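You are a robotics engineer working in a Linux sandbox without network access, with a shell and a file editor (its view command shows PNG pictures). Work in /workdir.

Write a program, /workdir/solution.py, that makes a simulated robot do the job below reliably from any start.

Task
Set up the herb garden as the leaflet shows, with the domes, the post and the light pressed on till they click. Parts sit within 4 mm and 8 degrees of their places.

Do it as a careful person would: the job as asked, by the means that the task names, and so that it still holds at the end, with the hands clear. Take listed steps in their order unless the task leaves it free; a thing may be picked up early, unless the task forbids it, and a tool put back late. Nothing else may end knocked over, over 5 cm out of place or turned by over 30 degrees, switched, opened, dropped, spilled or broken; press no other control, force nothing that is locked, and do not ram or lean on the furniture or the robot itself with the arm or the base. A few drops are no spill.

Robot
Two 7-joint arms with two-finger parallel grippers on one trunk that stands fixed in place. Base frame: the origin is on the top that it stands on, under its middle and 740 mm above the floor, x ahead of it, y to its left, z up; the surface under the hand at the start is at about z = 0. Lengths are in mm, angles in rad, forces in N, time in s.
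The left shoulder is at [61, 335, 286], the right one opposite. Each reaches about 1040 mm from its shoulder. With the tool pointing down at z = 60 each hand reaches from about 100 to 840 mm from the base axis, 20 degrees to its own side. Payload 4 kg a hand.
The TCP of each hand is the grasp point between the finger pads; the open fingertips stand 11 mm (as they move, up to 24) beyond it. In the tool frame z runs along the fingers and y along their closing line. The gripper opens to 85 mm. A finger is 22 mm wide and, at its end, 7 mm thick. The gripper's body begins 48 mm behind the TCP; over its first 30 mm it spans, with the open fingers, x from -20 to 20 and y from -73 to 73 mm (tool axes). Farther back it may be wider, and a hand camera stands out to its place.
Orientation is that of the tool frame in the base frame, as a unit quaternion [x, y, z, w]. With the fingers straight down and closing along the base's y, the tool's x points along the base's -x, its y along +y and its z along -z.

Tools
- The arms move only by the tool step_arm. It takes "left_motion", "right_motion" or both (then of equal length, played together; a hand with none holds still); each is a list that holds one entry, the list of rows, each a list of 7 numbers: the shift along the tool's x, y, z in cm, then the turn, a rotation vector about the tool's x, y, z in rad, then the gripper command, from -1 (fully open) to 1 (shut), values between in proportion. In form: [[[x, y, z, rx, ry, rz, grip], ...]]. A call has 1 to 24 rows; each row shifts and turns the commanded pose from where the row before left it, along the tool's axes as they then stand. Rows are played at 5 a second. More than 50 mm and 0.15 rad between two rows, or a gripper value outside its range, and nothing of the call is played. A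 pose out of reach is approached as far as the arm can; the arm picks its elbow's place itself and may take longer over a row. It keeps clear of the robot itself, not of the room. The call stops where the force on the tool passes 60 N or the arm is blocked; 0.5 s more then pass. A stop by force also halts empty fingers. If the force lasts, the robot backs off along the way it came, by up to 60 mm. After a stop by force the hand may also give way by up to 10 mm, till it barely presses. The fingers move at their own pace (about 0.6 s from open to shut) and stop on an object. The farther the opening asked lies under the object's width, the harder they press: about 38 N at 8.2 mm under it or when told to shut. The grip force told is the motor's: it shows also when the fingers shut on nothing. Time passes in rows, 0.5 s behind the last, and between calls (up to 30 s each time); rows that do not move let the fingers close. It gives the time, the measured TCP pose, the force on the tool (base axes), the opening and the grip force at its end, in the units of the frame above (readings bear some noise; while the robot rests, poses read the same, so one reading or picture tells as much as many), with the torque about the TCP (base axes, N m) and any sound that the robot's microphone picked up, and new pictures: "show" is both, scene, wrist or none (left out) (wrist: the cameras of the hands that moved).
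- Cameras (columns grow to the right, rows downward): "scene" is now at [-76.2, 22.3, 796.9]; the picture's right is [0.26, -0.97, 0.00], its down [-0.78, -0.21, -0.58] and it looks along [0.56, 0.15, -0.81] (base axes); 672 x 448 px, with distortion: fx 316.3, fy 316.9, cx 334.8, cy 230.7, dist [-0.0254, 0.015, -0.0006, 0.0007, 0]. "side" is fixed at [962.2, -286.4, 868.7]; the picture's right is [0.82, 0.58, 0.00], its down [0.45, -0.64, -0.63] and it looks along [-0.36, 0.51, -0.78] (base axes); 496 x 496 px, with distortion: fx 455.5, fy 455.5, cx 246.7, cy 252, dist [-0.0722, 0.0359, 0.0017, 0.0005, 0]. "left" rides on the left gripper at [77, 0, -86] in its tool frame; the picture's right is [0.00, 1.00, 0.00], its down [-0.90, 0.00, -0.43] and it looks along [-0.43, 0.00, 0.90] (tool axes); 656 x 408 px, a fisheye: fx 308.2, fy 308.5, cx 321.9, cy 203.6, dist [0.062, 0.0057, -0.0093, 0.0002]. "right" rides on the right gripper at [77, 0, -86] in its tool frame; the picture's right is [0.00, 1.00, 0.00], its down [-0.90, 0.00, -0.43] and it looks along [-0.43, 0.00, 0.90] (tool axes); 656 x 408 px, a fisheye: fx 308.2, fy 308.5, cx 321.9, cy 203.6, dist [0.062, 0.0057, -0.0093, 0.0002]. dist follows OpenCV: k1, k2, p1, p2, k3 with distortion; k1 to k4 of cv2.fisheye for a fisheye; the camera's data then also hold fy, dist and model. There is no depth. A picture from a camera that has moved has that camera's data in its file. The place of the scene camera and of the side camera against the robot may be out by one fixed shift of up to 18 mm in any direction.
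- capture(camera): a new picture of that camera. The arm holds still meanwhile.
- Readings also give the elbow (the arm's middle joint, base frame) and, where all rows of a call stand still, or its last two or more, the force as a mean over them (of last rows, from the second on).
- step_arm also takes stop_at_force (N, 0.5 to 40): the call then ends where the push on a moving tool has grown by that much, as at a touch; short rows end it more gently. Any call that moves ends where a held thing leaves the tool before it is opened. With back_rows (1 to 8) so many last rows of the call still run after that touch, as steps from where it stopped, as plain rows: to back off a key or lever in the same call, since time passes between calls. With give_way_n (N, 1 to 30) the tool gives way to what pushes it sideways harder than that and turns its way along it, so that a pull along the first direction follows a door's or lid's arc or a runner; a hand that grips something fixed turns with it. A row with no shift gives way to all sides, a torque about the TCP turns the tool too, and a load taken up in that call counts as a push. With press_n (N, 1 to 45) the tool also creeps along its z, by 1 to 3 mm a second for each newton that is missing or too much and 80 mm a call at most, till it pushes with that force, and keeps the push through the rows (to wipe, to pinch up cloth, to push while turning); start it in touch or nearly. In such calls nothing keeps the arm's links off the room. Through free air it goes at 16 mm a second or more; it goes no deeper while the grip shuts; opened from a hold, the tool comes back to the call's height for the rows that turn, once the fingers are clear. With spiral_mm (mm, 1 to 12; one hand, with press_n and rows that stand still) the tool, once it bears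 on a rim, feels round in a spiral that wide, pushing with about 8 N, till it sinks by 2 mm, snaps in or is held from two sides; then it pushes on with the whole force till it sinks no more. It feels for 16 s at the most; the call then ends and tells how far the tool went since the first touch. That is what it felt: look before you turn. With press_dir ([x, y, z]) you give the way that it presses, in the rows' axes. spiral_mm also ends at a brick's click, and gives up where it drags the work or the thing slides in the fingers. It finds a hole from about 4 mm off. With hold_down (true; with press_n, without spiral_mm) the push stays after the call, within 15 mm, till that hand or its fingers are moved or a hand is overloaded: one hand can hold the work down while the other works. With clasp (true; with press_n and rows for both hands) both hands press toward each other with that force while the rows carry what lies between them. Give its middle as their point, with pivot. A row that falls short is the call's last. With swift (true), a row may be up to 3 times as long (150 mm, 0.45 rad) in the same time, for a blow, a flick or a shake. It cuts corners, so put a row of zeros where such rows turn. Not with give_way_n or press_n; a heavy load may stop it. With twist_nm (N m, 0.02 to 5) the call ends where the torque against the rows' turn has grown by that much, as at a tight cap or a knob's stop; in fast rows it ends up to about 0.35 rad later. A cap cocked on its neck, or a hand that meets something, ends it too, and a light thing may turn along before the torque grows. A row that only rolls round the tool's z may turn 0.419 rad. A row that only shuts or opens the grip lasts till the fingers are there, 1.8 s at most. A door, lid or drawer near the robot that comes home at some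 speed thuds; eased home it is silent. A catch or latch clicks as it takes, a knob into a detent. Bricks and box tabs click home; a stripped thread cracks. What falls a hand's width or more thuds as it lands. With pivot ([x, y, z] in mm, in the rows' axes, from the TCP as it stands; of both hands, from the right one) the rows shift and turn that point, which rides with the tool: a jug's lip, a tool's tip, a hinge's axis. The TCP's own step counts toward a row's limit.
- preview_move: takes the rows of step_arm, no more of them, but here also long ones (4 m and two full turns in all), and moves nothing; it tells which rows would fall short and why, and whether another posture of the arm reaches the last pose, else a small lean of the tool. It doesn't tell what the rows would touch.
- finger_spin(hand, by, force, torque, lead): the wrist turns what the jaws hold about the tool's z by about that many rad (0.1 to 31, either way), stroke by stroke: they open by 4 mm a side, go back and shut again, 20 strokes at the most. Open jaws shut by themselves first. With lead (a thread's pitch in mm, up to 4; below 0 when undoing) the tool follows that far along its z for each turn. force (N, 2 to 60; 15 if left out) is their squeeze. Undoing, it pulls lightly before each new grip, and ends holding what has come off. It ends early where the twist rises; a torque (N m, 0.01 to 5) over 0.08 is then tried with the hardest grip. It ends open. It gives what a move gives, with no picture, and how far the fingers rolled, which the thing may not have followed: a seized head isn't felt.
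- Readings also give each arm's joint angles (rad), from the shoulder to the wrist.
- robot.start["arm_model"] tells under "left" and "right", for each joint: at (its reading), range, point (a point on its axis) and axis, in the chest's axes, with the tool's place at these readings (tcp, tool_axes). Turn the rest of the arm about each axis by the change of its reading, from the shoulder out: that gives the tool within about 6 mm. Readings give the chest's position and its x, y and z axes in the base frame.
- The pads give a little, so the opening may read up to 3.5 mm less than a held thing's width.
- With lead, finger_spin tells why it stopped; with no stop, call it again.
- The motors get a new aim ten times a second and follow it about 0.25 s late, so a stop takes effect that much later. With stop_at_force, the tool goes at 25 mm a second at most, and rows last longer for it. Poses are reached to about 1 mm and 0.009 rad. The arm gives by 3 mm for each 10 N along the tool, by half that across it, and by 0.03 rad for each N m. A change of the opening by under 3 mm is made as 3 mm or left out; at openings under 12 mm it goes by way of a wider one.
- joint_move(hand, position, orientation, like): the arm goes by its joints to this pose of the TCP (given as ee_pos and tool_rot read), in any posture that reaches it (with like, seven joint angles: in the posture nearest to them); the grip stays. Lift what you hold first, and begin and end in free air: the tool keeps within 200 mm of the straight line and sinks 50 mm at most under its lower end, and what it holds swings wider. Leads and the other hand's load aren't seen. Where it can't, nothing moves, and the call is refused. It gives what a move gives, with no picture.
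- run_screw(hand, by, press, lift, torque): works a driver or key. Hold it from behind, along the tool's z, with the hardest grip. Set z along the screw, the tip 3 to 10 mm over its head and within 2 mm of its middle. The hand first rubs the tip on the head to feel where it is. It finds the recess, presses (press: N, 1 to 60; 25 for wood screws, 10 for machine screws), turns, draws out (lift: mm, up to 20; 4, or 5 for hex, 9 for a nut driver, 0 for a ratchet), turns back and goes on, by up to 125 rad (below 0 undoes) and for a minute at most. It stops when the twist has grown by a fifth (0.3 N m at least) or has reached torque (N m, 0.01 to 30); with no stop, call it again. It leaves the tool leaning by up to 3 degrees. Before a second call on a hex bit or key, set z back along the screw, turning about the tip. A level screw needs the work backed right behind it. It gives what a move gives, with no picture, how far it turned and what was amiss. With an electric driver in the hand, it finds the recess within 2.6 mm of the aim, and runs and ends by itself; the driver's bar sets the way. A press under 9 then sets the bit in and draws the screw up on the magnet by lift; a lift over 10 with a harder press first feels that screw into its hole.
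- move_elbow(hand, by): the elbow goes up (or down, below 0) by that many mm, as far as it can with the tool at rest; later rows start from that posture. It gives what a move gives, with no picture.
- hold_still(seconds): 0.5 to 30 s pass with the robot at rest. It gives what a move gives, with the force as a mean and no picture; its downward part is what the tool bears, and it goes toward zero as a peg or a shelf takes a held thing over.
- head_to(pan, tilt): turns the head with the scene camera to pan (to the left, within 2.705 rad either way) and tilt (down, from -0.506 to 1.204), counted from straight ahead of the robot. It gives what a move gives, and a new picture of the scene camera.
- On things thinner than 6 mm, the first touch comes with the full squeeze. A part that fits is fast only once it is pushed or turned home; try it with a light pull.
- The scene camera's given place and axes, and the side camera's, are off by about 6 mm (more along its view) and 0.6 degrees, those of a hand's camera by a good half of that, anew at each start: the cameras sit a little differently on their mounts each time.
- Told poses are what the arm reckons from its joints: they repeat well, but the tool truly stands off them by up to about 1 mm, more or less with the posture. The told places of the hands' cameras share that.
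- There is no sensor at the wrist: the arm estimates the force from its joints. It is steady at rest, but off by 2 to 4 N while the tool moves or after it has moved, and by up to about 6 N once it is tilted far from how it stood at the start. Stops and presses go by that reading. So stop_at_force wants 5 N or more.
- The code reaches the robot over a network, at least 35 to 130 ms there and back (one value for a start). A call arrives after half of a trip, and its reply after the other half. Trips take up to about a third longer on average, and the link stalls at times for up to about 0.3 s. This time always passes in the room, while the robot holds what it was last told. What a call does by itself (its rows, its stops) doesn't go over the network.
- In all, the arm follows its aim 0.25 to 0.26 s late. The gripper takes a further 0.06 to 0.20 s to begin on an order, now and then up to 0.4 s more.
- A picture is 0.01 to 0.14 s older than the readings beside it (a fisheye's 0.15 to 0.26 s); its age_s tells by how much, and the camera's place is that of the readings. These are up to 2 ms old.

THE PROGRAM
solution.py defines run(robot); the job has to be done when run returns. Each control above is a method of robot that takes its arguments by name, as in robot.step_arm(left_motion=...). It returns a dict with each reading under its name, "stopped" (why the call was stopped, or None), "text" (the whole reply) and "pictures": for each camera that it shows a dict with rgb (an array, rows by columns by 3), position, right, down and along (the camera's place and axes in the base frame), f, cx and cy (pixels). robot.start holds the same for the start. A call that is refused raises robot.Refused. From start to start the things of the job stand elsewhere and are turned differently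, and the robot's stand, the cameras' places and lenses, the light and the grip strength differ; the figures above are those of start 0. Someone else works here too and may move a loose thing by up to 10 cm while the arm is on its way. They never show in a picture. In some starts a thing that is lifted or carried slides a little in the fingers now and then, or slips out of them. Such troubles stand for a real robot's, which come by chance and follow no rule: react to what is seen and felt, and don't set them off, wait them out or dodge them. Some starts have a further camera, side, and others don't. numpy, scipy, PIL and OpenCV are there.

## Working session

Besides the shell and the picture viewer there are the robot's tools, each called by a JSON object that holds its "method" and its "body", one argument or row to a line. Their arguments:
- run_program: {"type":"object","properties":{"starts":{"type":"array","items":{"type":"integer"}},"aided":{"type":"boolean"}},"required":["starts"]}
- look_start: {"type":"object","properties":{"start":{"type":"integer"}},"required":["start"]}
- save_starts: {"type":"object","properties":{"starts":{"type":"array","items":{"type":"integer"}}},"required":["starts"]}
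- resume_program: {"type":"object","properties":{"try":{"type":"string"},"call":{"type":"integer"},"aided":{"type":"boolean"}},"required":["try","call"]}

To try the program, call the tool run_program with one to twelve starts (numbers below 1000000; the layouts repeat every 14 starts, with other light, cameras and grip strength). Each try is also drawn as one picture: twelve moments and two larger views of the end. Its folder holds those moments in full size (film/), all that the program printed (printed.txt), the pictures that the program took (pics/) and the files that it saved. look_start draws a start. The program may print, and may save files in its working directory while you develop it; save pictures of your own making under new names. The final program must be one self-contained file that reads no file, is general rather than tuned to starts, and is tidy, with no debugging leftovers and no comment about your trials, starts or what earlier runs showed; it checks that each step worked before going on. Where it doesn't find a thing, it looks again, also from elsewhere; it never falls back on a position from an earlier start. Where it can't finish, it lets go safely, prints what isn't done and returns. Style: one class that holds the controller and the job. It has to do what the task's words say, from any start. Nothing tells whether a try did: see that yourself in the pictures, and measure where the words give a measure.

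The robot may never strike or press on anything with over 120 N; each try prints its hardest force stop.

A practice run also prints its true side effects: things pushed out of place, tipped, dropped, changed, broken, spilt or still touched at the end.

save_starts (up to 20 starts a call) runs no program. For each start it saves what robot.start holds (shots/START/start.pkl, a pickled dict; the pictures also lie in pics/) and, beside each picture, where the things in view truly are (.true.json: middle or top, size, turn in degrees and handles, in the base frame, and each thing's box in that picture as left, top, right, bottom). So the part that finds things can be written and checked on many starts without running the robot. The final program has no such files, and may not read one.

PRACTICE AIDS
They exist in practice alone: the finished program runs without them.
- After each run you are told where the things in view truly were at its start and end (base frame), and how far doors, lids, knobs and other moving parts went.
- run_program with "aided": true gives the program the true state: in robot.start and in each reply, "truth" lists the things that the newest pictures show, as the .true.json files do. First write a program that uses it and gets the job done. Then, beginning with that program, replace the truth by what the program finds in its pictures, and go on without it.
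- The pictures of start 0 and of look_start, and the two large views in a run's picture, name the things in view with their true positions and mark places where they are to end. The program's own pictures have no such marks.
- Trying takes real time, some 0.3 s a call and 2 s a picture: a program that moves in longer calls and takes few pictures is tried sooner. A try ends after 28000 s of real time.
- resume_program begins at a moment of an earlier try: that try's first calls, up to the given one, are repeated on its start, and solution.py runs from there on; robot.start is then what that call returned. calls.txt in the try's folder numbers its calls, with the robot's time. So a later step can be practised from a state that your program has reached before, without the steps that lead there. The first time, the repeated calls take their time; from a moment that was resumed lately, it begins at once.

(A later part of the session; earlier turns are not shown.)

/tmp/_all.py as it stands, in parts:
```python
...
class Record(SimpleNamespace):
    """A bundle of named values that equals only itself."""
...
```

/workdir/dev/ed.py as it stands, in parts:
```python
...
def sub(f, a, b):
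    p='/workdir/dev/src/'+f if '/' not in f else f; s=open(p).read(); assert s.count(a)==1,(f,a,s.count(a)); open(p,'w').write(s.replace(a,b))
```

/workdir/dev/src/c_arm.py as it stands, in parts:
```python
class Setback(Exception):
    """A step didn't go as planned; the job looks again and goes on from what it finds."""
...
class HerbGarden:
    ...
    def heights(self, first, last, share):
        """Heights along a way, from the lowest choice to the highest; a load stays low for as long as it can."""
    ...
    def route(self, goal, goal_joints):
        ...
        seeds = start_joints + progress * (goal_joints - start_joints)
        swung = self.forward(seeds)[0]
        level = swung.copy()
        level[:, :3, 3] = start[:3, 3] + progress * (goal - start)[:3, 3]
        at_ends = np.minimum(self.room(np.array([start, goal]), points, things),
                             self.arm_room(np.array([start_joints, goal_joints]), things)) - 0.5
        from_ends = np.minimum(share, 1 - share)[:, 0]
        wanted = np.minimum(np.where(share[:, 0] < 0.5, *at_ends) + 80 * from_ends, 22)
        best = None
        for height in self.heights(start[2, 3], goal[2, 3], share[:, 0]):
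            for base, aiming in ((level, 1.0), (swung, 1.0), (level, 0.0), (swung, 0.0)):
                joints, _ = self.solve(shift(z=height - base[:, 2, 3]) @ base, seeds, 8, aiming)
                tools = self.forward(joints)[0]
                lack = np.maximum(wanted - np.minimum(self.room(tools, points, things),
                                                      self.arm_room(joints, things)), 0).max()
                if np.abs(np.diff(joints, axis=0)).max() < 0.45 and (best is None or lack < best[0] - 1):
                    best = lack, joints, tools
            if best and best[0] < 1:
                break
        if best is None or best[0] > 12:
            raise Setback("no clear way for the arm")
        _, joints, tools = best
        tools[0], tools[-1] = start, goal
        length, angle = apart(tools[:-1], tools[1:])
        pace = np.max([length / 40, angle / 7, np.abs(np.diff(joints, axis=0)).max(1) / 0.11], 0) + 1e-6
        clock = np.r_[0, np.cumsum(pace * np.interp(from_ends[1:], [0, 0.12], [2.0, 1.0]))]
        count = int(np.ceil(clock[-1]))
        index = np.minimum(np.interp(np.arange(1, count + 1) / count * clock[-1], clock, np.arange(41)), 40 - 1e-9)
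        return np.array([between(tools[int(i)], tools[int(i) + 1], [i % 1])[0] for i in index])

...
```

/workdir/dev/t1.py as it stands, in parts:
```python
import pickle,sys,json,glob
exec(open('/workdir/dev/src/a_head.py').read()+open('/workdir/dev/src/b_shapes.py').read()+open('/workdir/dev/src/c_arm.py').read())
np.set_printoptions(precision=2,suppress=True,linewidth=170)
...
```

```bash
cd /workdir; cat dev/src/f_job.py; cat dev/dbg.py
```

```text
    # ------------------------------------------------------------ handling

    def rise(self):
        """Lifts the hand clear of the table, after backing it out along its fingers as far as that takes."""
        start, points, ways = self.tool(), self.moving_points(), []
        for back in (30, 70, 120) if self.held is None and start[2, 3] < 150 else (0, 30, 70, 120):
            out = start @ shift(z=-back)
            top = shift(z=max(145 - apply(out, points)[:, 2].min(), 30)) @ out
            room = self.gaps(between(out, top, [0.35, 0.7, 1]), points, self.obstacles(), 4.0).min()
            ways.append((room - back / 30, out, top))
        _, out, top = max(ways, key=lambda way: way[0])
        self.line(out, 10.0)
        self.line(top, 15.0)

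    def holding(self):
        return self.width() > max(self.grip.shut + 0.8, 2.0) and abs(self.width() - self.grip.width) < 9

    def expect_holding(self):
        if not self.holding():
            raise Setback("the " + self.held.kind.name + " slipped out")

    def sight(self, thing):
        """Looks at a thing that the hand is about to take."""
        view, before = self.look(), thing.pose
        self.check(view, thing)
        spin = 0.01 if thing.kind.round and lean(before) < 5 else 4
        if self.follow([thing], [view], (4, 4, 0.3, 0.3, 0.3, spin)) is False:
            self.lose(thing)
            raise Setback("moved: " + thing.kind.name)
        if np.linalg.norm(apply(thing.pose - before, [thing.kind.middle])) > 5:
            raise Setback("the " + thing.kind.name + " has shifted")
        if thing.kind is POST and lean(thing.pose) < 5:
            pose, agreement = thing.pose, self.agreement([thing], [view])[0]
            thing.pose = pose @ turn("z", 180)
            if self.follow([thing], [view], FLAT, agreement + 0.03):
                raise Setback("the post is the other way round")
            thing.pose = pose

    def fetch(self, thing, grip):
        """Picks a thing up, looking at it twice on the way in."""
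        self.grip = grip
        self.travel(thing.pose @ grip.tool @ shift(z=-APPROACH), grip.wide)
        self.sight(thing)
        self.settle(thing.pose @ grip.tool @ shift(z=-22), tolerance=2.0)
        self.sight(thing)
        goal = thing.pose @ grip.tool
        try:
            self.settle(goal)
            self.set_jaws(grip.shut)
            if not self.holding():
                raise Setback("the fingers missed the " + thing.kind.name)
        except Setback:
            self.set_jaws(grip.wide)
            self.lose(thing, fell=True)
            raise
        self.held, self.taken_from, self.misses = thing, thing.pose, 0
        thing.in_hand = shift(*(inverse(self.tool()) @ goal)[:3, 3] * [1, 0, 1]) @ inverse(grip.hold)
        self.expect_free(self.line(shift(z=LIFT) @ goal, 12.0))
        self.inspect()

    def inspect(self, least=0.35):
        """Looks at the held thing and past it; returns the garden's offset in that view."""
        view = self.look()
        self.expect_holding()
        self.fit_in_hand(view)
        return self.check(view, least=least)

    def let_go(self):
        thing, grip = self.held, self.grip
        thing.pose = self.tool() @ thing.in_hand
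        self.set_jaws(min(grip.width + 12, grip.wide))
        self.held = None
        self.line(self.tool() @ shift(z=-APPROACH), 12.0)

    def set_down(self, spot):
        """Stands the held thing on a spot."""
        thing = self.held
        self.travel(shift(z=LIFT) @ spot @ inverse(thing.in_hand))
        self.inspect()
        self.settle(shift(z=8) @ spot @ inverse(thing.in_hand), tolerance=2.0)
        if thing.kind is POST:
            self.inspect()
            self.settle(shift(z=8) @ spot @ inverse(thing.in_hand), tolerance=2.0)
        self.line(shift(z=-11) @ self.tool(), 3.0, stop_at_force=5)
        self.line(shift(z=0.4) @ self.tool())
        self.let_go()
        thing.pose = shift(*(thing.pose - spot)[:2, 3]) @ spot
        if lean(spot) > 10:
            self.lose(thing)
        elif not self.follow([thing], [self.look()], (3, 3, 0.3, 0.3, 0.3, 3)):
            self.lose(thing, fell=True)
            raise Setback("the " + thing.kind.name + " didn't stay")

    def nudge(self, thing):
        """Pushes a thing that can't be taken where it lies into the open."""
        try:
            start, end = self.plan_nudge(thing)
            self.travel(start @ shift(z=-APPROACH), 0.0)
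            self.sight(thing)
            self.settle(start, tolerance=2.0)
            self.line(end, 5.0, stop_at_force=8)
            self.line(between(self.tool(), start, [0.15])[0])
            self.rise()
        finally:
            self.lose(thing, fell=True)

    def press(self, force, rows, **options):
        """Pushes straight down; returns whether something clicked."""
        self.heard = ""
        self.play([self.tool()] * rows, press_n=force, press_dir=(-self.tool()[2, :3]).tolist(), **options)
        return "snap" in self.heard or "click" in self.heard

    def insert(self, seat, index):
        """Puts the held thing into its seat, presses it home and lets go."""
        thing, part = self.held, self.held.kind
        pose = self.seat_poses(seat)[index]
        self.travel(shift(z=part.lead) @ pose @ inverse(thing.in_hand))
        offset = self.inspect(0.55)
        goal = offset @ pose @ inverse(thing.in_hand)
        tip = apply(thing.in_hand, [[0, SOCKET_Y * (part is LIGHT), 0]])[0]
        drop = float(self.release_height(Record(hold=inverse(thing.in_hand), width=self.grip.width), pose,
                                         pose[2, 3] + part.ledge))
        entered = drop + part.inside

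        def height():
            return (apply(self.tool(), [tip]) - apply(goal, [tip]))[0, 2]

        self.settle(shift(z=part.entry + 6) @ goal, tip)
        self.line(shift(z=(drop or -3) - height()) @ self.tool(), 4.0, stop_at_force=7)
        if part.push:
            if height() > 3:
                thing.clicked = self.press(10, 8)
            if height() > entered and not thing.clicked:
                thing.clicked = self.press(12, 2, spiral_mm=4)
            for force in (part.push, min(part.push + 10, 45)) if part.button and height() < entered else ():
                thing.clicked = thing.clicked or self.press(force, 6)
            self.press(3, 4)
        if not thing.clicked:
            self.expect_holding()
            if height() > entered:
                self.line(shift(z=part.lead) @ goal, 10.0)
                self.misses += 1
                self.garden_measured = False
                raise Setback("the " + part.name + " doesn't go in")
            self.check(self.look(), least=0.55)
        self.let_go()
        thing.pose = pose
        self.confirm(thing)

    def confirm(self, thing):
        """Makes sure that a part that has just been let go is in its seat."""
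        view = self.look()
        offset = self.check(view, thing)
        thing.pose = offset @ thing.pose
        there = self.follow([thing], [view], IN_SEAT, 0.45 if thing.clicked else 0.6)
        thing.pose = inverse(offset) @ thing.pose
        if not (there and self.take_seat(thing)):
            thing.clicked = False
            self.lose(thing, fell=True)

    def press_from_above(self, thing):
        """Presses a part that is in its seat with the shut fingers till it clicks."""
        top = apply(thing.pose, [thing.kind.button])[0]
        heading, tilt = (grid.ravel() for grid in np.meshgrid(np.arange(0, 360, 15), [0, 10, 20]))
        tools = pointing(*top, heading, tilt) @ shift(z=-fingertip(0.0) - 1)
        cost = self.rate(thing, tools, [Record(width=0.0, wide=0.0)] * len(tools), LIFT) + tilt
        if not np.isfinite(cost).any():
            raise Setback("the " + thing.kind.name + " can't be pressed")
        self.travel(shift(z=LIFT) @ tools[cost.argmin()], 0.0)
        tool = self.check(self.look()) @ tools[cost.argmin()]
        self.settle(shift(z=thing.kind.entry) @ tool)
        self.line(shift(z=-4) @ tool, 3.0, stop_at_force=6)
        thing.clicked = self.press(10, 6)
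        if self.tool()[2, 3] < tool[2, 3] + thing.kind.inside:
            thing.clicked = thing.clicked or self.press(min(thing.kind.push + 10, 45), 8)
        self.press(3, 4)
        thing.clicked = thing.clicked or self.tool()[2, 3] < tool[2, 3] - 0.3
        self.line(shift(z=LIFT) @ self.tool(), 12.0)
        if not thing.clicked:
            self.unseat(thing)
            raise Setback("the " + thing.kind.name + " doesn't click")

    # ------------------------------------------------------------ the job

    def list_seats(self):
        """The places of the parts in the leaflet's order, each given on the part that carries it."""
        def seat(part, carrier, *offset):
            return Record(kind=part, carrier=carrier, offset=shift(*offset), thing=None)

        tank = Record(thing=self.tank)
        deck, post = seat(DECK, tank, 0, 0, 72), seat(POST, tank, 0, SOCKET_Y, 50)
        baskets = [seat(BASKET, deck, x, 0, -29) for x in HOLES]
        return ([deck] + baskets + [seat(PLUG, basket, 0, 0, 3) for basket in baskets]
                + [seat(DOME, basket, 0, 0, 43) for basket in baskets] + [post, seat(LIGHT, post, 0, -SOCKET_Y, 182)])

    def seat_poses(self, seat):
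        """All the poses that a part may have in a seat."""
        carrier = seat.carrier.thing.pose if seat.carrier.thing else self.seat_poses(seat.carrier)[0]
        turns = AROUND if seat.kind.round else (0, 180) if seat.kind is DECK else (0,)
        return carrier @ seat.offset @ turn("z", np.array(turns))

    def take_seat(self, thing):
        """Counts a thing as fitted if it is in a free seat; one that has yet to click may stand a little high."""
        for seat in self.seats:
            if seat.kind is thing.kind and seat.thing is None and seat.carrier.thing:
                poses = self.seat_poses(seat)
                pose = poses[apart(poses, thing.pose)[1].argmin()]
                error = inverse(pose) @ thing.pose
                foot = apply(error, [[0, SOCKET_Y * (thing.kind is LIGHT), 0]])[0] - [0, SOCKET_Y * (thing.kind is LIGHT), 0]
                high = thing.kind.entry if thing.kind.button else 3.5
                if np.linalg.norm(foot[:2]) < 3.5 and -3.5 < foot[2] < high and lean(error) < 7 and (
                        thing.kind.round or abs(heading_of(error)) < 6):
                    seat.thing, thing.seated, thing.pose = thing, True, pose
                    self.garden_measured &= thing.kind is not DECK
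                    return True
        return False

    def unseat(self, thing):
        """Takes a thing off the list of those fitted, so that it is looked for again."""
        next(seat for seat in self.seats if seat.thing is thing).thing = None
        thing.seated = thing.clicked = False
        self.lose(thing, fell=True)

    def choose(self, part, seats):
        """The loose thing of a kind to take next, with its plan if there is any; the awkward ones go first."""
        loose, plans = [thing for thing in self.of_kind(part) if not thing.seated], []
        for thing in sorted(loose, key=lambda thing: -lean(thing.pose)):
            try:
                plans.append((thing, self.plan(thing, seats)))
            except Setback:
                continue
            if plans[-1][1].spot is None:
                return plans[-1]
        return plans[0] if plans else (loose[0], None)

    def deliver(self, free):
        """Takes the held thing to one of the free seats, or else to a spot where it can be gripped anew."""
        thing = self.held
        measured = Record(**{**vars(self.grip), "hold": inverse(thing.in_hand)})
        poses = np.concatenate([self.seat_poses(seat) for seat in free])
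        if self.grip.fits and free[0].carrier.thing and self.misses < 2:
            for grip in [measured] + [self.grip] * int(max(apart(measured.hold, self.grip.hold)) < 3.5):
                cost, which = self.fitting_costs(thing, [grip], poses)
                if np.isfinite(cost[0]):
                    number, index = divmod(which[0], len(poses) // len(free))
                    return self.insert(free[number], index)
        try:
            spot = self.plan_spot(thing, poses, [(0.0, measured)]).spot
        except Setback:
            self.set_down(self.taken_from)
            raise
        self.set_down(spot)

    def advance(self):
        """Does the next piece of the job; returns False once there is none."""
        if self.table is None:
            self.park_right_hand()
            self.survey()
        if any(thing.pose is None for thing in self.things):
            self.search()
        if not self.garden_measured:
            views = self.measure_garden()
            if len(self.garden()) == 2:
                self.fit(self.garden(), views, [FLAT, FLAT], (2.5, 2))
            self.garden_measured = True
        for thing in self.things:
            if not thing.seated and thing is not self.held:
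                self.take_seat(thing)
            if thing.seated and thing is not self.tank and thing.kind.button and not thing.clicked:
                self.press_from_above(thing)
                return True
        part = self.held.kind if self.held else next((seat.kind for seat in self.seats if seat.thing is None), None)
        if part is None:
            return not self.review()
        if self.held is None and part is BASKET and not self.light_in_reach:
            part = LIGHT
        free = [seat for seat in self.seats if seat.kind is part and seat.thing is None]
        if self.held is None:
            thing, plan = self.choose(part, np.concatenate([self.seat_poses(seat) for seat in free]))
            if not free[0].carrier.thing and (plan is None or plan.spot is None):
                self.light_in_reach = True
                return True
            if plan is None:
                self.nudge(thing)
                return True
            if part is LIGHT and plan.spot is None:
                self.measure_post()
            self.fetch(thing, plan.grip)
        self.deliver(free)
        return True

    def review(self):
        """Looks the garden over; returns whether every part that shows is still in its seat."""
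        views, amiss = self.measure_garden(), []
        for seat in self.seats:
            agreement, shown = self.agreement([seat.thing], views)
            amiss += [seat.thing] * int(shown > 30 and agreement < 0.35)
        for thing in amiss:
            self.unseat(thing)
        return not amiss

    def measure_post(self):
        """Finds where the top of the fitted post is, which the light will hide."""
        post = self.of_kind(POST)[0]
        views = self.look_from(self.vantages(apply(post.pose, [POST.button])[0] - [0, 0, 25], 3, 110.0))
        if not self.follow([thing for thing in self.garden() if thing is not post], views, STEADY):
            self.lose(self.tank)
            raise Setback("the tank has been moved")
        post.pose = self.seat_poses(self.seats[-2])[0]
        self.fit([post], views, [(0.5, 0.5, 0.5, 0.7, 0.7, 1.5)], (4, 2.5, 1.5, 1.5), [post.pose @ shift(z=15)])

    def recover(self):
        """Gets the hand clear after a setback, and gives up for lost what is no longer in it."""
        self.failed_aims += [self.aim] * (self.aim is not None)
        self.reply = self.robot.hold_still(seconds=1.0)
        if self.held and not self.holding():
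            self.held.pose = self.tool() @ self.held.in_hand
            self.lose(self.held, fell=True)
            self.held = None
            self.set_jaws(self.grip.wide)
        self.rise()

    def attempt(self, step):
        """Runs a step and returns what it returns; after a setback, gets clear and returns True."""
        try:
            return step()
        except Stuck as stuck:
            print("Stopping:", stuck)
            return False
        except (Setback, self.robot.Refused, ValueError) as setback:
            print("Setback:", setback)
            return step == self.recover or self.attempt(self.recover) is not False

    def put_back(self):
        """Frees the hand, if it still holds something."""
        if self.held:
            self.set_down(self.taken_from)

    def lower_and_let_go(self):
        if self.held:
            self.line(shift(z=-self.tool()[2, 3]) @ self.tool(), 5.0, stop_at_force=5)
            self.let_go()

    def run(self):
        for _ in range(60):
            if not self.attempt(self.advance):
                break
        for step in (self.put_back, self.put_back, self.lower_and_let_go, lambda: self.travel(self.home)):
            self.attempt(step)
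        undone = [seat.kind.name for seat in self.seats
                  if seat.thing is None or seat.kind.button and not seat.thing.clicked]
        print("Not done: " + ", ".join(undone) if undone else "The herb garden is set up.")


def run(robot):
    HerbGarden(robot).run()


import pickle, time, traceback
np.set_printoptions(precision=1, suppress=True, linewidth=220)


class Dbg(HerbGarden):
    n = 0
    truth = []
    off = np.zeros(3)

    def say(self, *a):
        print('%6.1f' % self.reply['time_s'], *a)

    def state(self):
        return dict(things=[dict(name=t.kind.name, pose=t.pose, last=t.last, in_hand=t.in_hand, seated=t.seated, clicked=t.clicked, fell=t.fell) for t in self.things],
                    held=self.things.index(self.held) if self.held else None, mount=self.mount, gain=self.gain, table=self.table, reply={k: v for k, v in self.reply.items() if k != 'pictures'},
                    seats=[self.things.index(s.thing) if s.thing else None for s in self.seats], grip=self.grip and vars(self.grip), opening=self.opening, bias=np.mean(self.biases, 0))

    def look(self):
        self.reply = self.robot.hold_still(seconds=0.5)
        if self.held:
            self.held.pose = self.tool() @ self.held.in_hand
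        r = self.robot.capture(camera='left')
        self.truth = r.get('truth', []); self.note_bias(r['pictures']['left'])
        pickle.dump(dict(pictures=r['pictures'], truth=self.truth, tool=self.tool(), w=self.width(), state=self.state()), open('v%03d.pkl' % self.n, 'wb'))
        v = self.make_view(r['pictures']['left'], self.tool(), self.width()); v.n = self.n; self.n += 1
        return v

    def cmp(self, t):
        if t.pose is None: return 'lost'
        c = apply(t.pose, [t.kind.middle])[0]
        s = '%s at %s tilt %.1f yaw %.1f' % (t.kind.name, c, lean(t.pose), heading_of(t.pose))
        m = [u for u in self.truth if u['name'].split()[-1] == t.kind.name.split()[-1]]
        if m:
            u = min(m, key=lambda u: np.linalg.norm(c - u['centre']))
            s += ' | err %s true tilt %d yaw %d' % (c - u['centre'] - self.off, u['tilt'], u['yaw'])
        return s

    def survey(self):
        t0 = time.time(); super().survey(); self.say('survey %.0fs' % (time.time() - t0), 'mount', self.mount[:3, 3], np.degrees(rotvec(self.mount)))
        self.truth = self.robot.start.get('truth', [])
        m = [u for u in self.truth if 'tank' in u['name']]
        if m: self.off = apply(self.tank.pose, [TANK.middle])[0] - m[0]['centre']
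        for t in self.things: self.say('  ', self.cmp(t))

    def find_missing(self, views):
        miss = [t for t in self.things if t.pose is None]; r = super().find_missing(views)
        self.say('find_missing', len(views), 'views up to v%d' % views[-1].n, r, [self.cmp(t) for t in miss] if len(miss) < 15 else [t.kind.name for t in miss if t.pose is None]); return r

    def follow(self, things, views, *a):
        thing = things[0]; b = thing.pose; a0 = self.agreement(things, views); r = super().follow(things, views, *a); d = apart(b, thing.pose)
        if r is False or not thing.seated or len(views) > 1 or self.target: self.say('  follow v%d' % views[-1].n, r, 'agree %.2f->%.2f/%.0f moved %s %.1f' % (a0[0], *self.agreement(things, views), (thing.pose - b)[:3, 3], d[1]), self.cmp(thing) if not thing.seated or len(views) > 1 else 'garden')
        return r

    def fit_in_hand(self, view):
        b = self.held.in_hand; r = super().fit_in_hand(view); m = self.held.in_hand @ inverse(b)
        self.say('  in hand v%d agree %.2f/%.0f w %.1f' % (view.n, r, self.agreement([self.held], [view])[1], self.width()), m[:3, 3], np.degrees(rotvec(m)), self.cmp(self.held)); return r

    def fetch(self, thing, grip):
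        T = thing.pose @ grip.tool
        self.say('FETCH', self.cmp(thing), 'grip at', grip.hold[:3, 3], 'lean %.0f head %.0f' % (180 - lean(T), heading_of(T)), 'w', grip.width); super().fetch(thing, grip)

    def set_down(self, spot):
        self.say('SETDOWN', spot[:3, 3], '%.0f' % heading_of(spot)); super().set_down(spot)

    def insert(self, seat, index):
        T = self.seat_poses(seat)[index] @ inverse(self.held.in_hand)
        self.say('INSERT', seat.kind.name, self.seats.index(seat), 'lean %.0f head %.0f' % (180 - lean(T), heading_of(T))); self.target = (seat, index)
        try: super().insert(seat, index)
        finally: self.target = None
    target = None

    def play(self, poses, hand='left', **o):
        r = super().play(poses, hand, **o)
        if 'press_n' in o or r or self.held and 'stop_at_force' in o:
            e = ''
            if self.target and self.held:
                tip = [[0, SOCKET_Y * (self.held.kind is LIGHT), 0]]; P = self.seat_poses(self.target[0])[self.target[1]]
                e = 'off %s' % (apply(self.tool() @ self.held.in_hand, tip) - apply(P, tip))[0]
            self.say('    ', {k: v for k, v in o.items() if k != 'press_dir'}, e or self.tool()[:3, 3], 'F', self.force(), 'w', self.width(), self.heard, (r or '')[:90], ' '.join(l for l in self.reply['text'].splitlines() if 'spiral' in l or 'felt' in l)[:250])
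        return r

    def press_from_above(self, thing):
        self.say('PRESS', self.cmp(thing)); super().press_from_above(thing); self.say('   clicked', thing.clicked)

    def measure_post(self):
        p = self.of_kind(POST)[0]; b = apply(p.pose, [POST.button])[0]; super().measure_post(); self.say('post top', b, '->', apply(p.pose, [POST.button])[0], self.cmp(p))

    def choose(self, part, seats):
        t0 = time.time(); pickle.dump(self.state(), open('plan%03d.pkl' % self.n, 'wb')); r = super().choose(part, seats); self.say('choose %.1fs cost %.1f' % (time.time() - t0, r[1].cost if r[1] else -1), 'spot' if r[1] and r[1].spot is not None else ''); return r

    def nudge(self, thing):
        self.say('NUDGE', self.cmp(thing)); super().nudge(thing)

    def review(self):
        r = super().review(); self.say('review', r); return r

    def measure_garden(self):
        v = super().measure_garden(); self.say('garden', ' '.join('%s %.2f/%.0f' % (t.kind.name, *self.agreement([t], v)) for t in self.garden())); return v

    fails = 0
    def recover(self):
        self.fails += 1
        if isinstance(__import__('sys').exc_info()[1], ValueError): traceback.print_exc(file=__import__('sys').stdout)
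        if self.fails > MAXFAIL: raise Stuck('debug limit')
        super().recover()


MAXFAIL = 9


def run(robot):
    import sys
    pickle.dump({k: v for k, v in robot.start.items() if k != 'pictures'}, open('start.pkl', 'wb'))
    out = sys.stdout; sys.stdout = log = open('log.txt', 'w'); t0 = time.time()
    try: g = Dbg(robot); g.run()
    except Exception: traceback.print_exc(file=log)
    finally: sys.stdout = out; log.close()
    L = open('log.txt').read().splitlines()
    print('\n'.join([l[:110] for l in L[:-1] if l.startswith(('Setback', 'Stopping'))][:8] + L[-1:]), '| sim %.0f real %.0f' % (g.reply['time_s'], time.time() - t0))
```

```bash
cd /workdir; cat dev/ed.py; cat dev/t21.py; python - <<'E'
exec(open('dev/ed.py').read())
sub('c_arm.py','''        best = None
        for height in self.heights(start[2, 3], goal[2, 3], share[:, 0]):
            for base, aiming''','''        best = Record(cost=np.inf, lack=np.inf)
        for height in self.heights(start[2, 3], goal[2, 3], share[:, 0]):
            if best.cost < height.mean() / 5 + 1:
                break
            for base, aiming''')
sub('c_arm.py','''                if np.abs(np.diff(joints, axis=0)).max() < 0.45 and (best is None or lack < best[0] - 1):
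                    best = lack, joints, tools
            if best and best[0] < 1:
                break
        if best is None or best[0] > 12:
            raise Setback("no clear way for the arm")
        _, joints, tools = best
''','''                cost = lack ** 2 + height.mean() / 5
                if np.abs(np.diff(joints, axis=0)).max() < 0.45 and lack < 12 and cost < best.cost - 2:
                    best = Record(cost=cost, joints=joints, tools=tools)
        if best.cost == np.inf:
            raise Setback("no clear way for the arm")
        joints, tools = best.joints, best.tools
''')
sub('c_arm.py','Record(cost=np.inf, lack=np.inf)','Record(cost=np.inf)')
E
dev/mk.sh; python dev/t21.py 025_start13 025_start9 2>&1 | tail -40
```

```text
def cut(f, a, b, new):
    p='/workdir/dev/src/'+f if '/' not in f else f; s=open(p).read(); i=s.index(a); j=s.index(b,i) if b else len(s)
    open(p,'w').write(s[:i]+new+s[j:])
def sub(f, a, b):
    p='/workdir/dev/src/'+f if '/' not in f else f; s=open(p).read(); assert s.count(a)==1,(f,a,s.count(a)); open(p,'w').write(s.replace(a,b))
exec(open('/workdir/dev/kit.py').read())
import re
np.set_printoptions(precision=0)
# replay the routes between consecutive views of a run
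for a in sys.argv[1:]:
  d=glob.glob('runs/'+a)[0]; N=len(glob.glob(d+'/v*.pkl')); prev=None
  for n in range(11,N):
    g,v,r=restore(d,n)
    if prev is not None and apart(prev.tool(),g.tool())[0]>100 and (prev.held is None)==(g.held is None) and g.held:
        t0=time.time(); j,m=prev.solve(g.tool()[None])
        try:
            P=prev.route(g.tool(),j[0]); low=apply(P@prev.held.in_hand,prev.held.kind.skin)[...,2].min(1)
            print(n,g.held.kind.name,'%.1fs'%(time.time()-t0),len(P),low[::2])
        except Setback as e: print(n,e)
    prev=g
22 deck 0.2s 11 [ 55.  55.  85. 124. 124. 105.]
42 basket 0.2s 11 [ 54.  55. 104. 124. 123. 104.]
54 basket 0.5s 20 [ 56.  56.  55.  55.  95. 131. 147. 147. 143. 124.]
60 basket 0.3s 10 [ 55.  55. 102. 122. 117.]
66 plug 0.1s 12 [ 53.  53.  69. 109. 117. 117.]
72 plug 0.2s 11 [ 54.  53.  80. 115. 117. 118.]
78 plug 0.2s 11 [ 55.  55.  98. 117. 117. 117.]
84 dome 0.2s 20 [ 46.  46.  47.  47.  71. 102. 120. 123. 124. 125.]
89 dome 0.9s 17 [ 50.  59.  69.  79.  89.  99. 109. 118. 127.]
94 dome 0.2s 14 [ 55.  55.  55.  91. 121. 124. 125.]
99 post 0.2s 26 [60. 58. 58. 58. 48. 64. 81. 90. 89. 75. 59. 48. 44.]
105 post 0.2s 17 [ 46.  45.  45.  59.  89. 104. 105. 105. 105.]
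113 light 0.2s 17 [ 56.  52.  50.  90. 164. 235. 267. 270. 271.]
15 deck 0.2s 11 [ 55.  68. 103. 106. 106. 107.]
28 basket 0.5s 11 [ 55.  60. 116. 147. 142. 102.]
34 basket 0.2s 7 [ 54.  69. 104. 104.]
40 basket 0.5s 7 [ 61. 102. 102. 102.]
46 plug 0.2s 10 [ 54.  54. 100. 117. 117.]
52 plug 0.2s 13 [ 55.  55.  68. 105. 117. 117. 117.]
58 plug 0.2s 12 [ 55.  55.  91. 116. 118. 118.]
64 dome 0.2s 18 [ 45.  45.  45.  45.  91. 129. 140. 141. 137.]
69 dome 0.2s 15 [ 53.  53.  52.  77. 114. 125. 126. 126.]
74 dome 0.2s 13 [ 55.  55.  83. 119. 125. 125. 125.]
79 post 0.2s 24 [66. 76. 87. 91. 88. 79. 65. 49. 37. 30. 31. 40.]
85 post 1.3s 15 [ 64. 119. 150. 150. 150. 150. 140. 105.]
93 light 0.3s 20 [ 55.  54.  83. 159. 235. 309. 350. 348. 328. 290.]
```

```bash
cd /workdir; cp -r dev/src dev/src_v4; cat dev/t18.py | head -30; (timeout 550 python dev/t16.py 025_start4 77 80 2>&1 | tail -12)
```

```text
exec(open('/workdir/dev/kit.py').read())
np.set_printoptions(precision=1)
# replay the survey of a debug run
for a in sys.argv[1:]:
    d=glob.glob('runs/'+a)[0]
    if os.path.exists(d+'/s0.pkl'):
        g,recs=loadrun(d,[f's{i}' for i in range(13) if i!=1])
    else:
        g,recs=loadrun(d,['v%03d'%i for i in range(12)])
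    truth=pickle.load(open(d+'/start.pkl','rb')).get('truth',[])+sum([r['truth'] for r in recs],[])
    t0=time.time(); g.look_from=lambda tools:g.views
    g.search=lambda v=():(_ for _ in ()).throw(Stuck('missing '+str([t.kind.name for t in g.things if t.pose is None])))
    try: g.survey()
    except Stuck as e: print(a,e); continue
    print(a,'%.0fs'%(time.time()-t0),twist(g.mount),' '.join('%.2f'%g.agreement([t],g.views)[0] for t in g.of_kind(*SCENERY)))
    if not truth: continue
    off=centre(g.tank)-[t for t in truth if 'tank' in t['name']][0]['centre']
    for t in g.things[:15]:
        m=[u for u in truth if u['name'].split()[-1]==t.kind.name.split()[-1]]
        if not m: continue
        u=min(m,key=lambda u:np.linalg.norm(centre(t)-u['centre'])); ag=g.agreement([t],g.views)[0]; e=centre(t)-u['centre']-off
        dy=0 if t.kind.round or t.kind is POST else (yaw(t.pose)-u['yaw']+180)%360-180
        if t.kind in (DECK,FAR_BOARD): dy=(dy+90)%180-90
        if ag<.62 or abs(dy)>1.5 or np.linalg.norm(e)>2.2 or abs(lean(t.pose)-u['tilt'])>2.5 or t.kind is POST and t.pose[2,1]<.9: print('   %-12s'%t.kind.name,e,'tilt %.1f/%d'%(lean(t.pose),u['tilt']),'dyaw %.1f agree %.2f'%(dy,ag))
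True 27s
dome [517.4  69.   21.7] err [2.4 1.  0.7] tilt 114 true 114 0.76/70
   FAIL no grip reaches the dome
```

{"method": "run_program", "body": {
  "starts": [42,46,50,43],
  "aided": true
}}

```text
start 42: the program ran to its end; ended at 781 s after 494 calls; force stops 0; side effects: none; picture: runs/027_start42/film.png
truly, at the start (base frame, mm): herb garden tank middle [552.0, 225.0, 39.0], turned -87.0 degrees; grow deck middle [743.0, 197.0, 22.0], turned -90.0 degrees; grow basket middle [229.0, 276.0, 36.0], turned 82.0 degrees; peat plug middle [422.0, 280.0, 12.0], turned 127.0 degrees; grow basket middle [357.0, 200.0, 36.0], turned 180.0 degrees; peat plug middle [393.0, 364.0, 28.0], turned 73.0 degrees; grow basket middle [372.0, 127.0, 36.0], turned 44.0 degrees; peat plug middle [284.0, 111.0, 38.0], turned 180.0 degrees; grow dome middle [284.0, 346.0, 25.0], turned 97.0 degrees; grow dome middle [217.0, 201.0, 25.0], turned 180.0 degrees; grow dome middle [216.0, 111.0, 25.0], turned 180.0 degrees; lamp post middle [159.0, 201.0, 24.0], turned 0.0 degrees; grow light middle [958.0, 198.0, 21.0], turned 4.0 degrees; herb garden leaflet middle [594.0, -105.0, 133.0], turned 172.0 degrees; herb garden parts board middle [263.0, 201.0, 12.0], turned 180.0 degrees
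truly, at the end (base frame, mm): herb garden tank middle [552.0, 225.0, 39.0], turned -87.0 degrees; grow deck middle [536.0, 224.0, 84.0], turned -87.0 degrees; grow basket middle [541.0, 139.0, 69.0], turned 147.0 degrees; peat plug middle [533.0, 308.0, 74.0], turned 82.0 degrees; grow basket middle [536.0, 224.0, 69.0], turned 151.0 degrees; peat plug middle [541.0, 139.0, 74.0], turned 51.0 degrees; grow basket middle [531.0, 308.0, 69.0], turned 70.0 degrees; peat plug middle [537.0, 224.0, 74.0], turned -136.0 degrees; grow dome middle [541.0, 139.0, 101.0], turned 9.0 degrees; grow dome middle [536.0, 224.0, 101.0], turned 151.0 degrees; grow dome middle [531.0, 308.0, 101.0], turned 140.0 degrees; lamp post middle [608.0, 229.0, 150.0], turned -87.0 degrees; grow light middle [566.0, 227.0, 242.0], turned -87.0 degrees; herb garden parts board middle [263.0, 201.0, 12.0], turned 180.0 degrees; herb garden leaflet middle [594.0, -105.0, 133.0], turned 172.0 degrees
Setback: moved: dome
Setback: moved: basket
Setback: moved: basket
The herb garden is set up. | sim 781 real 693

start 46: the program ran to its end; ended at 663 s after 446 calls; force stops 0; side effects: none; picture: runs/027_start46/film.png
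truly, at the start (base frame, mm): herb garden tank middle [577.0, 220.0, 39.0], turned 77.0 degrees; grow deck middle [830.0, 183.0, 22.0], turned -93.0 degrees; grow basket middle [235.0, 127.0, 36.0], turned 26.0 degrees; peat plug middle [312.0, 283.0, 38.0], turned 175.0 degrees; grow basket middle [459.0, 189.0, 20.0], turned -75.0 degrees; peat plug middle [201.0, 345.0, 38.0], turned -169.0 degrees; grow basket middle [402.0, 104.0, 36.0], turned 171.0 degrees; peat plug middle [295.0, 104.0, 38.0], turned 175.0 degrees; grow dome middle [402.0, 348.0, 21.0], turned -63.0 degrees; grow dome middle [244.0, 214.0, 25.0], turned 33.0 degrees; grow dome middle [189.0, 46.0, 23.0], turned -32.0 degrees; lamp post middle [178.0, 205.0, 24.0], turned -5.0 degrees; grow light middle [983.0, 167.0, 21.0], turned -92.0 degrees; herb garden leaflet middle [522.0, -92.0, 133.0], turned 178.0 degrees; herb garden parts board middle [281.0, 195.0, 12.0], turned 175.0 degrees
truly, at the end (base frame, mm): herb garden tank middle [577.0, 220.0, 39.0], turned 77.0 degrees; grow deck middle [593.0, 216.0, 84.0], turned -103.0 degrees; grow basket middle [575.0, 132.0, 69.0], turned -4.0 degrees; peat plug middle [574.0, 132.0, 74.0], turned 125.0 degrees; grow basket middle [613.0, 298.0, 69.0], turned -149.0 degrees; peat plug middle [594.0, 216.0, 74.0], turned -122.0 degrees; grow basket middle [594.0, 215.0, 69.0], turned -114.0 degrees; peat plug middle [612.0, 299.0, 74.0], turned -135.0 degrees; grow dome middle [575.0, 132.0, 101.0], turned 169.0 degrees; grow dome middle [613.0, 298.0, 101.0], turned -5.0 degrees; grow dome middle [594.0, 215.0, 101.0], turned -21.0 degrees; lamp post middle [522.0, 232.0, 150.0], turned 77.0 degrees; grow light middle [563.0, 223.0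, 242.0], turned 77.0 degrees; herb garden leaflet middle [522.0, -92.0, 133.0], turned 178.0 degrees; herb garden parts board middle [281.0, 195.0, 12.0], turned 175.0 degrees
Setback: the basket slipped out
The herb garden is set up. | sim 662 real 631

start 50: the program ran to its end; ended at 650 s after 441 calls; force stops 0; side effects: none; picture: runs/027_start50/film.png
truly, at the start (base frame, mm): herb garden tank middle [558.0, 177.0, 39.0], turned -83.0 degrees; grow deck middle [821.0, 218.0, 22.0], turned -91.0 degrees; grow basket middle [352.0, 302.0, 36.0], turned 71.0 degrees; peat plug middle [187.0, 364.0, 28.0], turned -5.0 degrees; grow basket middle [369.0, 202.0, 36.0], turned -180.0 degrees; peat plug middle [297.0, 202.0, 38.0], turned -180.0 degrees; grow basket middle [394.0, 104.0, 36.0], turned -120.0 degrees; peat plug middle [327.0, 120.0, 38.0], turned 179.0 degrees; grow dome middle [248.0, 329.0, 25.0], turned 20.0 degrees; grow dome middle [229.0, 202.0, 25.0], turned -180.0 degrees; grow dome middle [229.0, 112.0, 25.0], turned -180.0 degrees; lamp post middle [171.0, 202.0, 24.0], turned 0.0 degrees; grow light middle [1027.0, 222.0, 21.0], turned -165.0 degrees; herb garden leaflet middle [587.0, -88.0, 133.0], turned -178.0 degrees; herb garden parts board middle [275.0, 202.0, 12.0], turned -180.0 degrees
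truly, at the end (base frame, mm): herb garden tank middle [558.0, 177.0, 39.0], turned -83.0 degrees; grow deck middle [542.0, 175.0, 84.0], turned -83.0 degrees; grow basket middle [542.0, 176.0, 69.0], turned 27.0 degrees; peat plug middle [554.0, 90.0, 74.0], turned 69.0 degrees; grow basket middle [532.0, 260.0, 69.0], turned 137.0 degrees; peat plug middle [542.0, 176.0, 74.0], turned -176.0 degrees; grow basket middle [554.0, 91.0, 69.0], turned -132.0 degrees; peat plug middle [531.0, 261.0, 74.0], turned -158.0 degrees; grow dome middle [542.0, 176.0, 101.0], turned 92.0 degrees; grow dome middle [532.0, 260.0, 101.0], turned 162.0 degrees; grow dome middle [554.0, 91.0, 101.0], turned 148.0 degrees; lamp post middle [614.0, 184.0, 150.0], turned -83.0 degrees; grow light middle [572.0, 179.0, 242.0], turned -82.0 degrees; herb garden leaflet middle [587.0, -88.0, 133.0], turned -178.0 degrees
Setback: moved: basket
The herb garden is set up. | sim 650 real 609

start 43: the program ran to its end; ended at 675 s after 433 calls; force stops 0; side effects: none; picture: runs/027_start43/film.png
truly, at the start (base frame, mm): herb garden tank middle [561.0, 208.0, 39.0], turned 103.0 degrees; grow deck middle [806.0, 264.0, 22.0], turned -95.0 degrees; grow basket middle [394.0, 325.0, 36.0], turned -95.0 degrees; peat plug middle [292.0, 293.0, 38.0], turned 104.0 degrees; grow basket middle [406.0, 214.0, 36.0], turned -74.0 degrees; peat plug middle [323.0, 202.0, 38.0], turned 179.0 degrees; grow basket middle [393.0, 110.0, 36.0], turned 179.0 degrees; peat plug middle [321.0, 112.0, 38.0], turned 179.0 degrees; grow dome middle [303.0, 362.0, 22.0], turned 119.0 degrees; grow dome middle [255.0, 204.0, 25.0], turned 179.0 degrees; grow dome middle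 [253.0, 114.0, 25.0], turned 179.0 degrees; lamp post middle [197.0, 205.0, 24.0], turned -1.0 degrees; grow light middle [968.0, 175.0, 21.0], turned 82.0 degrees; herb garden leaflet middle [512.0, -104.0, 133.0], turned -173.0 degrees; herb garden parts board middle [301.0, 203.0, 12.0], turned 179.0 degrees
truly, at the end (base frame, mm): herb garden tank middle [561.0, 208.0, 39.0], turned 103.0 degrees; grow deck middle [576.0, 211.0, 84.0], turned -77.0 degrees; grow basket middle [557.0, 294.0, 69.0], turned -132.0 degrees; peat plug middle [595.0, 128.0, 74.0], turned 28.0 degrees; grow basket middle [595.0, 127.0, 69.0], turned -104.0 degrees; peat plug middle [556.0, 295.0, 74.0], turned -159.0 degrees; grow basket middle [577.0, 211.0, 69.0], turned 168.0 degrees; peat plug middle [576.0, 213.0, 74.0], turned -147.0 degrees; grow dome middle [557.0, 294.0, 101.0], turned 117.0 degrees; grow dome middle [577.0, 211.0, 101.0], turned 151.0 degrees; grow dome middle [595.0, 127.0, 101.0], turned -161.0 degrees; lamp post middle [505.0, 195.0, 150.0], turned 103.0 degrees; grow light middle [546.0, 205.0, 242.0], turned 103.0 degrees; herb garden leaflet middle [512.0, -104.0, 133.0], turned -173.0 degrees
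Setback: stopped in row 4 (left hand): the held thing left the tool; the commanded pose is now the measured on
The herb garden is set up. | sim 675 real 714
```

View /workdir/runs/027_start42/film.png

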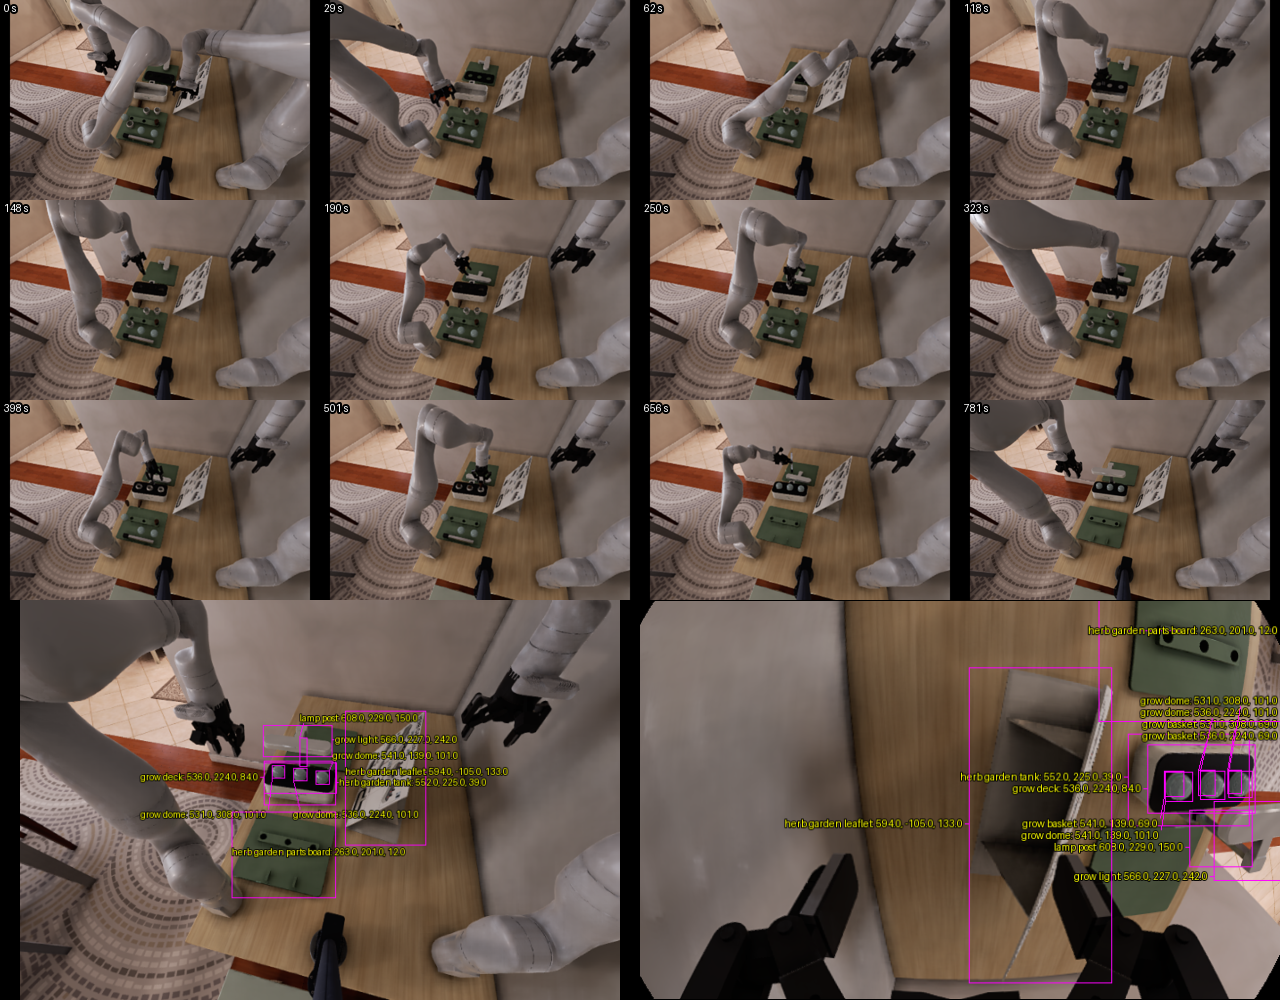

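```bash
cd /workdir; cat dev/lg.sh; grep -n -B6 -A8 "Setback" runs/027_start42/log.txt | cut -c1-210 | head -70
```

```text
#!/bin/bash
# lg.sh run pattern [before] [after] [max]
grep -v "follow.*True.*garden" /workdir/runs/$1*/log.txt | grep -v " choose " | sed 's/stopped in row \([0-9]*\) (left hand): the force on the tool changed.*/touch/' | grep -B${3:-6} -A${4:-3} -m${5:-1} -E "$2" | cut -c1-${W:-200}
51- 208.9 INSERT basket 3 lean 10 head -42
52- 213.0   in hand v29 agree 0.74/53 w 42.2 [ 0.5  0.1 -0.4] [ 0.   0.5 -0.1] basket at [541.9 137.9 129.7] tilt 0.6 yaw 63.3 | err [ 1.7 -0.6  1.7] true tilt 0 yaw 160
53- 213.0   follow v29 True agree 0.76->0.81/188 moved [-0.7  0.6  0. ] 0.0 garden
54- 217.5      {'stop_at_force': 7} off [-0.9  0.8  1.1] F [-0.4  0.2  1.7] w 42.2  stopped in row 12 (left hand): the force on the tool changed by as much as was asked; the  
55- 218.6   follow v30 True agree 0.72->0.76/192 moved [-0.5  0.3  0.4] 0.1 garden
56- 218.6   follow v30 False agree 0.29->0.29/13 moved [0. 0. 0.] 0.0 dome at [284.  346.5  23.9] tilt 0.0 yaw 160.0 | err [ 0.8 -1.  -1.1] true tilt 0 yaw 97
57:Setback: moved: dome
58- 243.9   follow v34 True agree 0.80->0.82/93 moved [ 0.5 -0.7 -0.4] 1.4 dome at [284.4 346.1  23.5] tilt 1.3 yaw 159.5 | err [ 1.2 -1.4 -1.5] true tilt 0 yaw 97
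59- 243.9 find_missing 4 views up to v34 True ['dome at [284.4 346.   23.9] tilt 0.0 yaw 160.0 | err [ 1.2 -1.5 -1.1] true tilt 0 yaw 97']
60- 243.9 INSERT basket 2 lean 10 head -57
61- 249.2   in hand v35 agree 0.72/54 w 42.2 [ 0.2  0.  -0.3] [-0.3  0.6  0. ] basket at [535.5 223.7 130.4] tilt 1.0 yaw 48.3 | err [ 1.3 -1.8  1.3] true tilt 0 yaw 145
62- 249.2   follow v35 True agree 0.74->0.80/146 moved [-0.8  0.3 -0.1] 0.0 garden
63- 254.0      {'stop_at_force': 7} off [0.1 0.  1.2] F [-0.3  1.4  0.6] w 42.2  stopped in row 12 (left hand): the force on the tool changed by as much as was asked; the  
64- 255.1   follow v36 True agree 0.73->0.77/134 moved [-0.4  0.3  0.4] 0.0 garden
65- 259.3   follow v37 True agree 0.73->0.77/156 moved [-0.7  0.5 -0. ] 0.1 garden
66- 259.3   follow v37 True agree 0.65->0.81/56 moved [0.3 0.5 0.7] 1.1 basket at [535.3 226.4  69.7] tilt 1.1 yaw 48.2 | err [ 0.1 -0.1  0.7] true tilt 0 yaw 146
67- 259.3 choose 2.0s cost 0.5 
68- 259.3 FETCH basket at [372.  128.7  36. ] tilt 0.0 yaw 80.0 | err [ 0.8  0.2 -0. ] true tilt 0 yaw 44 grip at [ 0.  -0.  67.1] lean 0 head -40 w 43.5
69- 264.9   follow v38 True agree 0.79->0.82/59 moved [ 0.7 -0.7  0. ] 0.0 basket at [372.7 128.   36. ] tilt 0.0 yaw 80.0 | err [ 1.5 -0.5 -0. ] true tilt 0 yaw 44
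70- 268.2   follow v39 False agree 0.25->0.25/14 moved [0. 0. 0.] 0.0 basket at [228.6 277.4  36. ] tilt 0.0 yaw 65.2 | err [ 0.4 -0.1 -0. ] true tilt 0 yaw 82
71:Setback: moved: basket
72- 295.4   follow v43 False agree 0.18->0.18/67 moved [0. 0. 0.] 0.0 basket at [530.9 310.8  69. ] tilt 0.0 yaw -86.7 | err [-4.3 84.3 -0. ] true tilt 0 yaw 146
73- 295.4   follow v43 False agree 0.16->0.16/48 moved [0. 0. 0.] 0.0 basket at [540.9 139.1  69. ] tilt 0.0 yaw -86.7 | err [  5.7 -87.4  -0. ] true tilt 0 yaw 146
74- 295.4   follow v43 True agree 0.75->0.76/144 moved [-0.5  0.3 -0.7] 1.1 basket at [228.5 277.4  35.3] tilt 1.1 yaw 65.4 | err [ 0.3 -0.1 -0.7] true tilt 0 yaw 82
75- 295.4 find_missing 4 views up to v43 True ['basket at [228.9 277.1  36. ] tilt 0.0 yaw 58.1 | err [ 0.7 -0.4 -0. ] true tilt 0 yaw 82']
76- 295.4 choose 2.0s cost 0.8 
77- 295.4 FETCH basket at [372.7 128.   36. ] tilt 0.0 yaw 80.0 | err [ 43.5 -37.5  -0. ] true tilt 0 yaw 44 grip at [ 0.   0.  67.1] lean 0 head 5 w 43.5
78- 303.4   follow v44 False agree 0.13->0.13/59 moved [0. 0. 0.] 0.0 basket at [372.7 128.   36. ] tilt 0.0 yaw 80.0 | err [ 43.5 -37.5  -0. ] true tilt 0 yaw 44
79:Setback: moved: basket
80- 333.6   follow v48 False agree 0.14->0.14/40 moved [0. 0. 0.] 0.0 basket at [530.9 310.8  69. ] tilt 0.0 yaw -86.7 | err [-4.3 84.3 -0. ] true tilt 0 yaw 146
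81- 333.6   follow v48 False agree 0.18->0.18/132 moved [0. 0. 0.] 0.0 basket at [540.9 139.1  69. ] tilt 0.0 yaw -86.7 | err [  5.7 -87.4  -0. ] true tilt 0 yaw 146
82- 333.6   follow v48 False agree 0.14->0.14/166 moved [0. 0. 0.] 0.0 basket at [372.7 128.   36. ] tilt 0.0 yaw 80.0 | err [ 43.5 -37.5  -0. ] true tilt 0 yaw 44
83- 333.6 find_missing 4 views up to v48 True ['basket at [329.5 164.7  36. ] tilt 0.0 yaw 76.3 | err [ 0.3 -0.9 -0. ] true tilt 0 yaw 44']
84- 333.6 choose 1.9s cost 1.9 
85- 333.6 FETCH basket at [329.5 164.7  36. ] tilt 0.0 yaw 76.3 | err [ 0.3 -0.9 -0. ] true tilt 0 yaw 44 grip at [-3.1 -0.8 66.8] lean 10 head -89 w 43.5
86- 341.3   follow v49 True agree 0.77->0.77/63 moved [-0.  -0.4 -0. ] 0.0 basket at [329.5 164.3  36. ] tilt 0.0 yaw 76.3 | err [ 0.3 -1.2 -0.1] true tilt 0 yaw 44
87- 344.6   follow v50 True agree 0.78->0.78/70 moved [ 0.  0. -0.] 0.0 basket at [329.5 164.3  35.9] tilt 0.0 yaw 76.3 | err [ 0.3 -1.2 -0.1] true tilt 0 yaw 44
```

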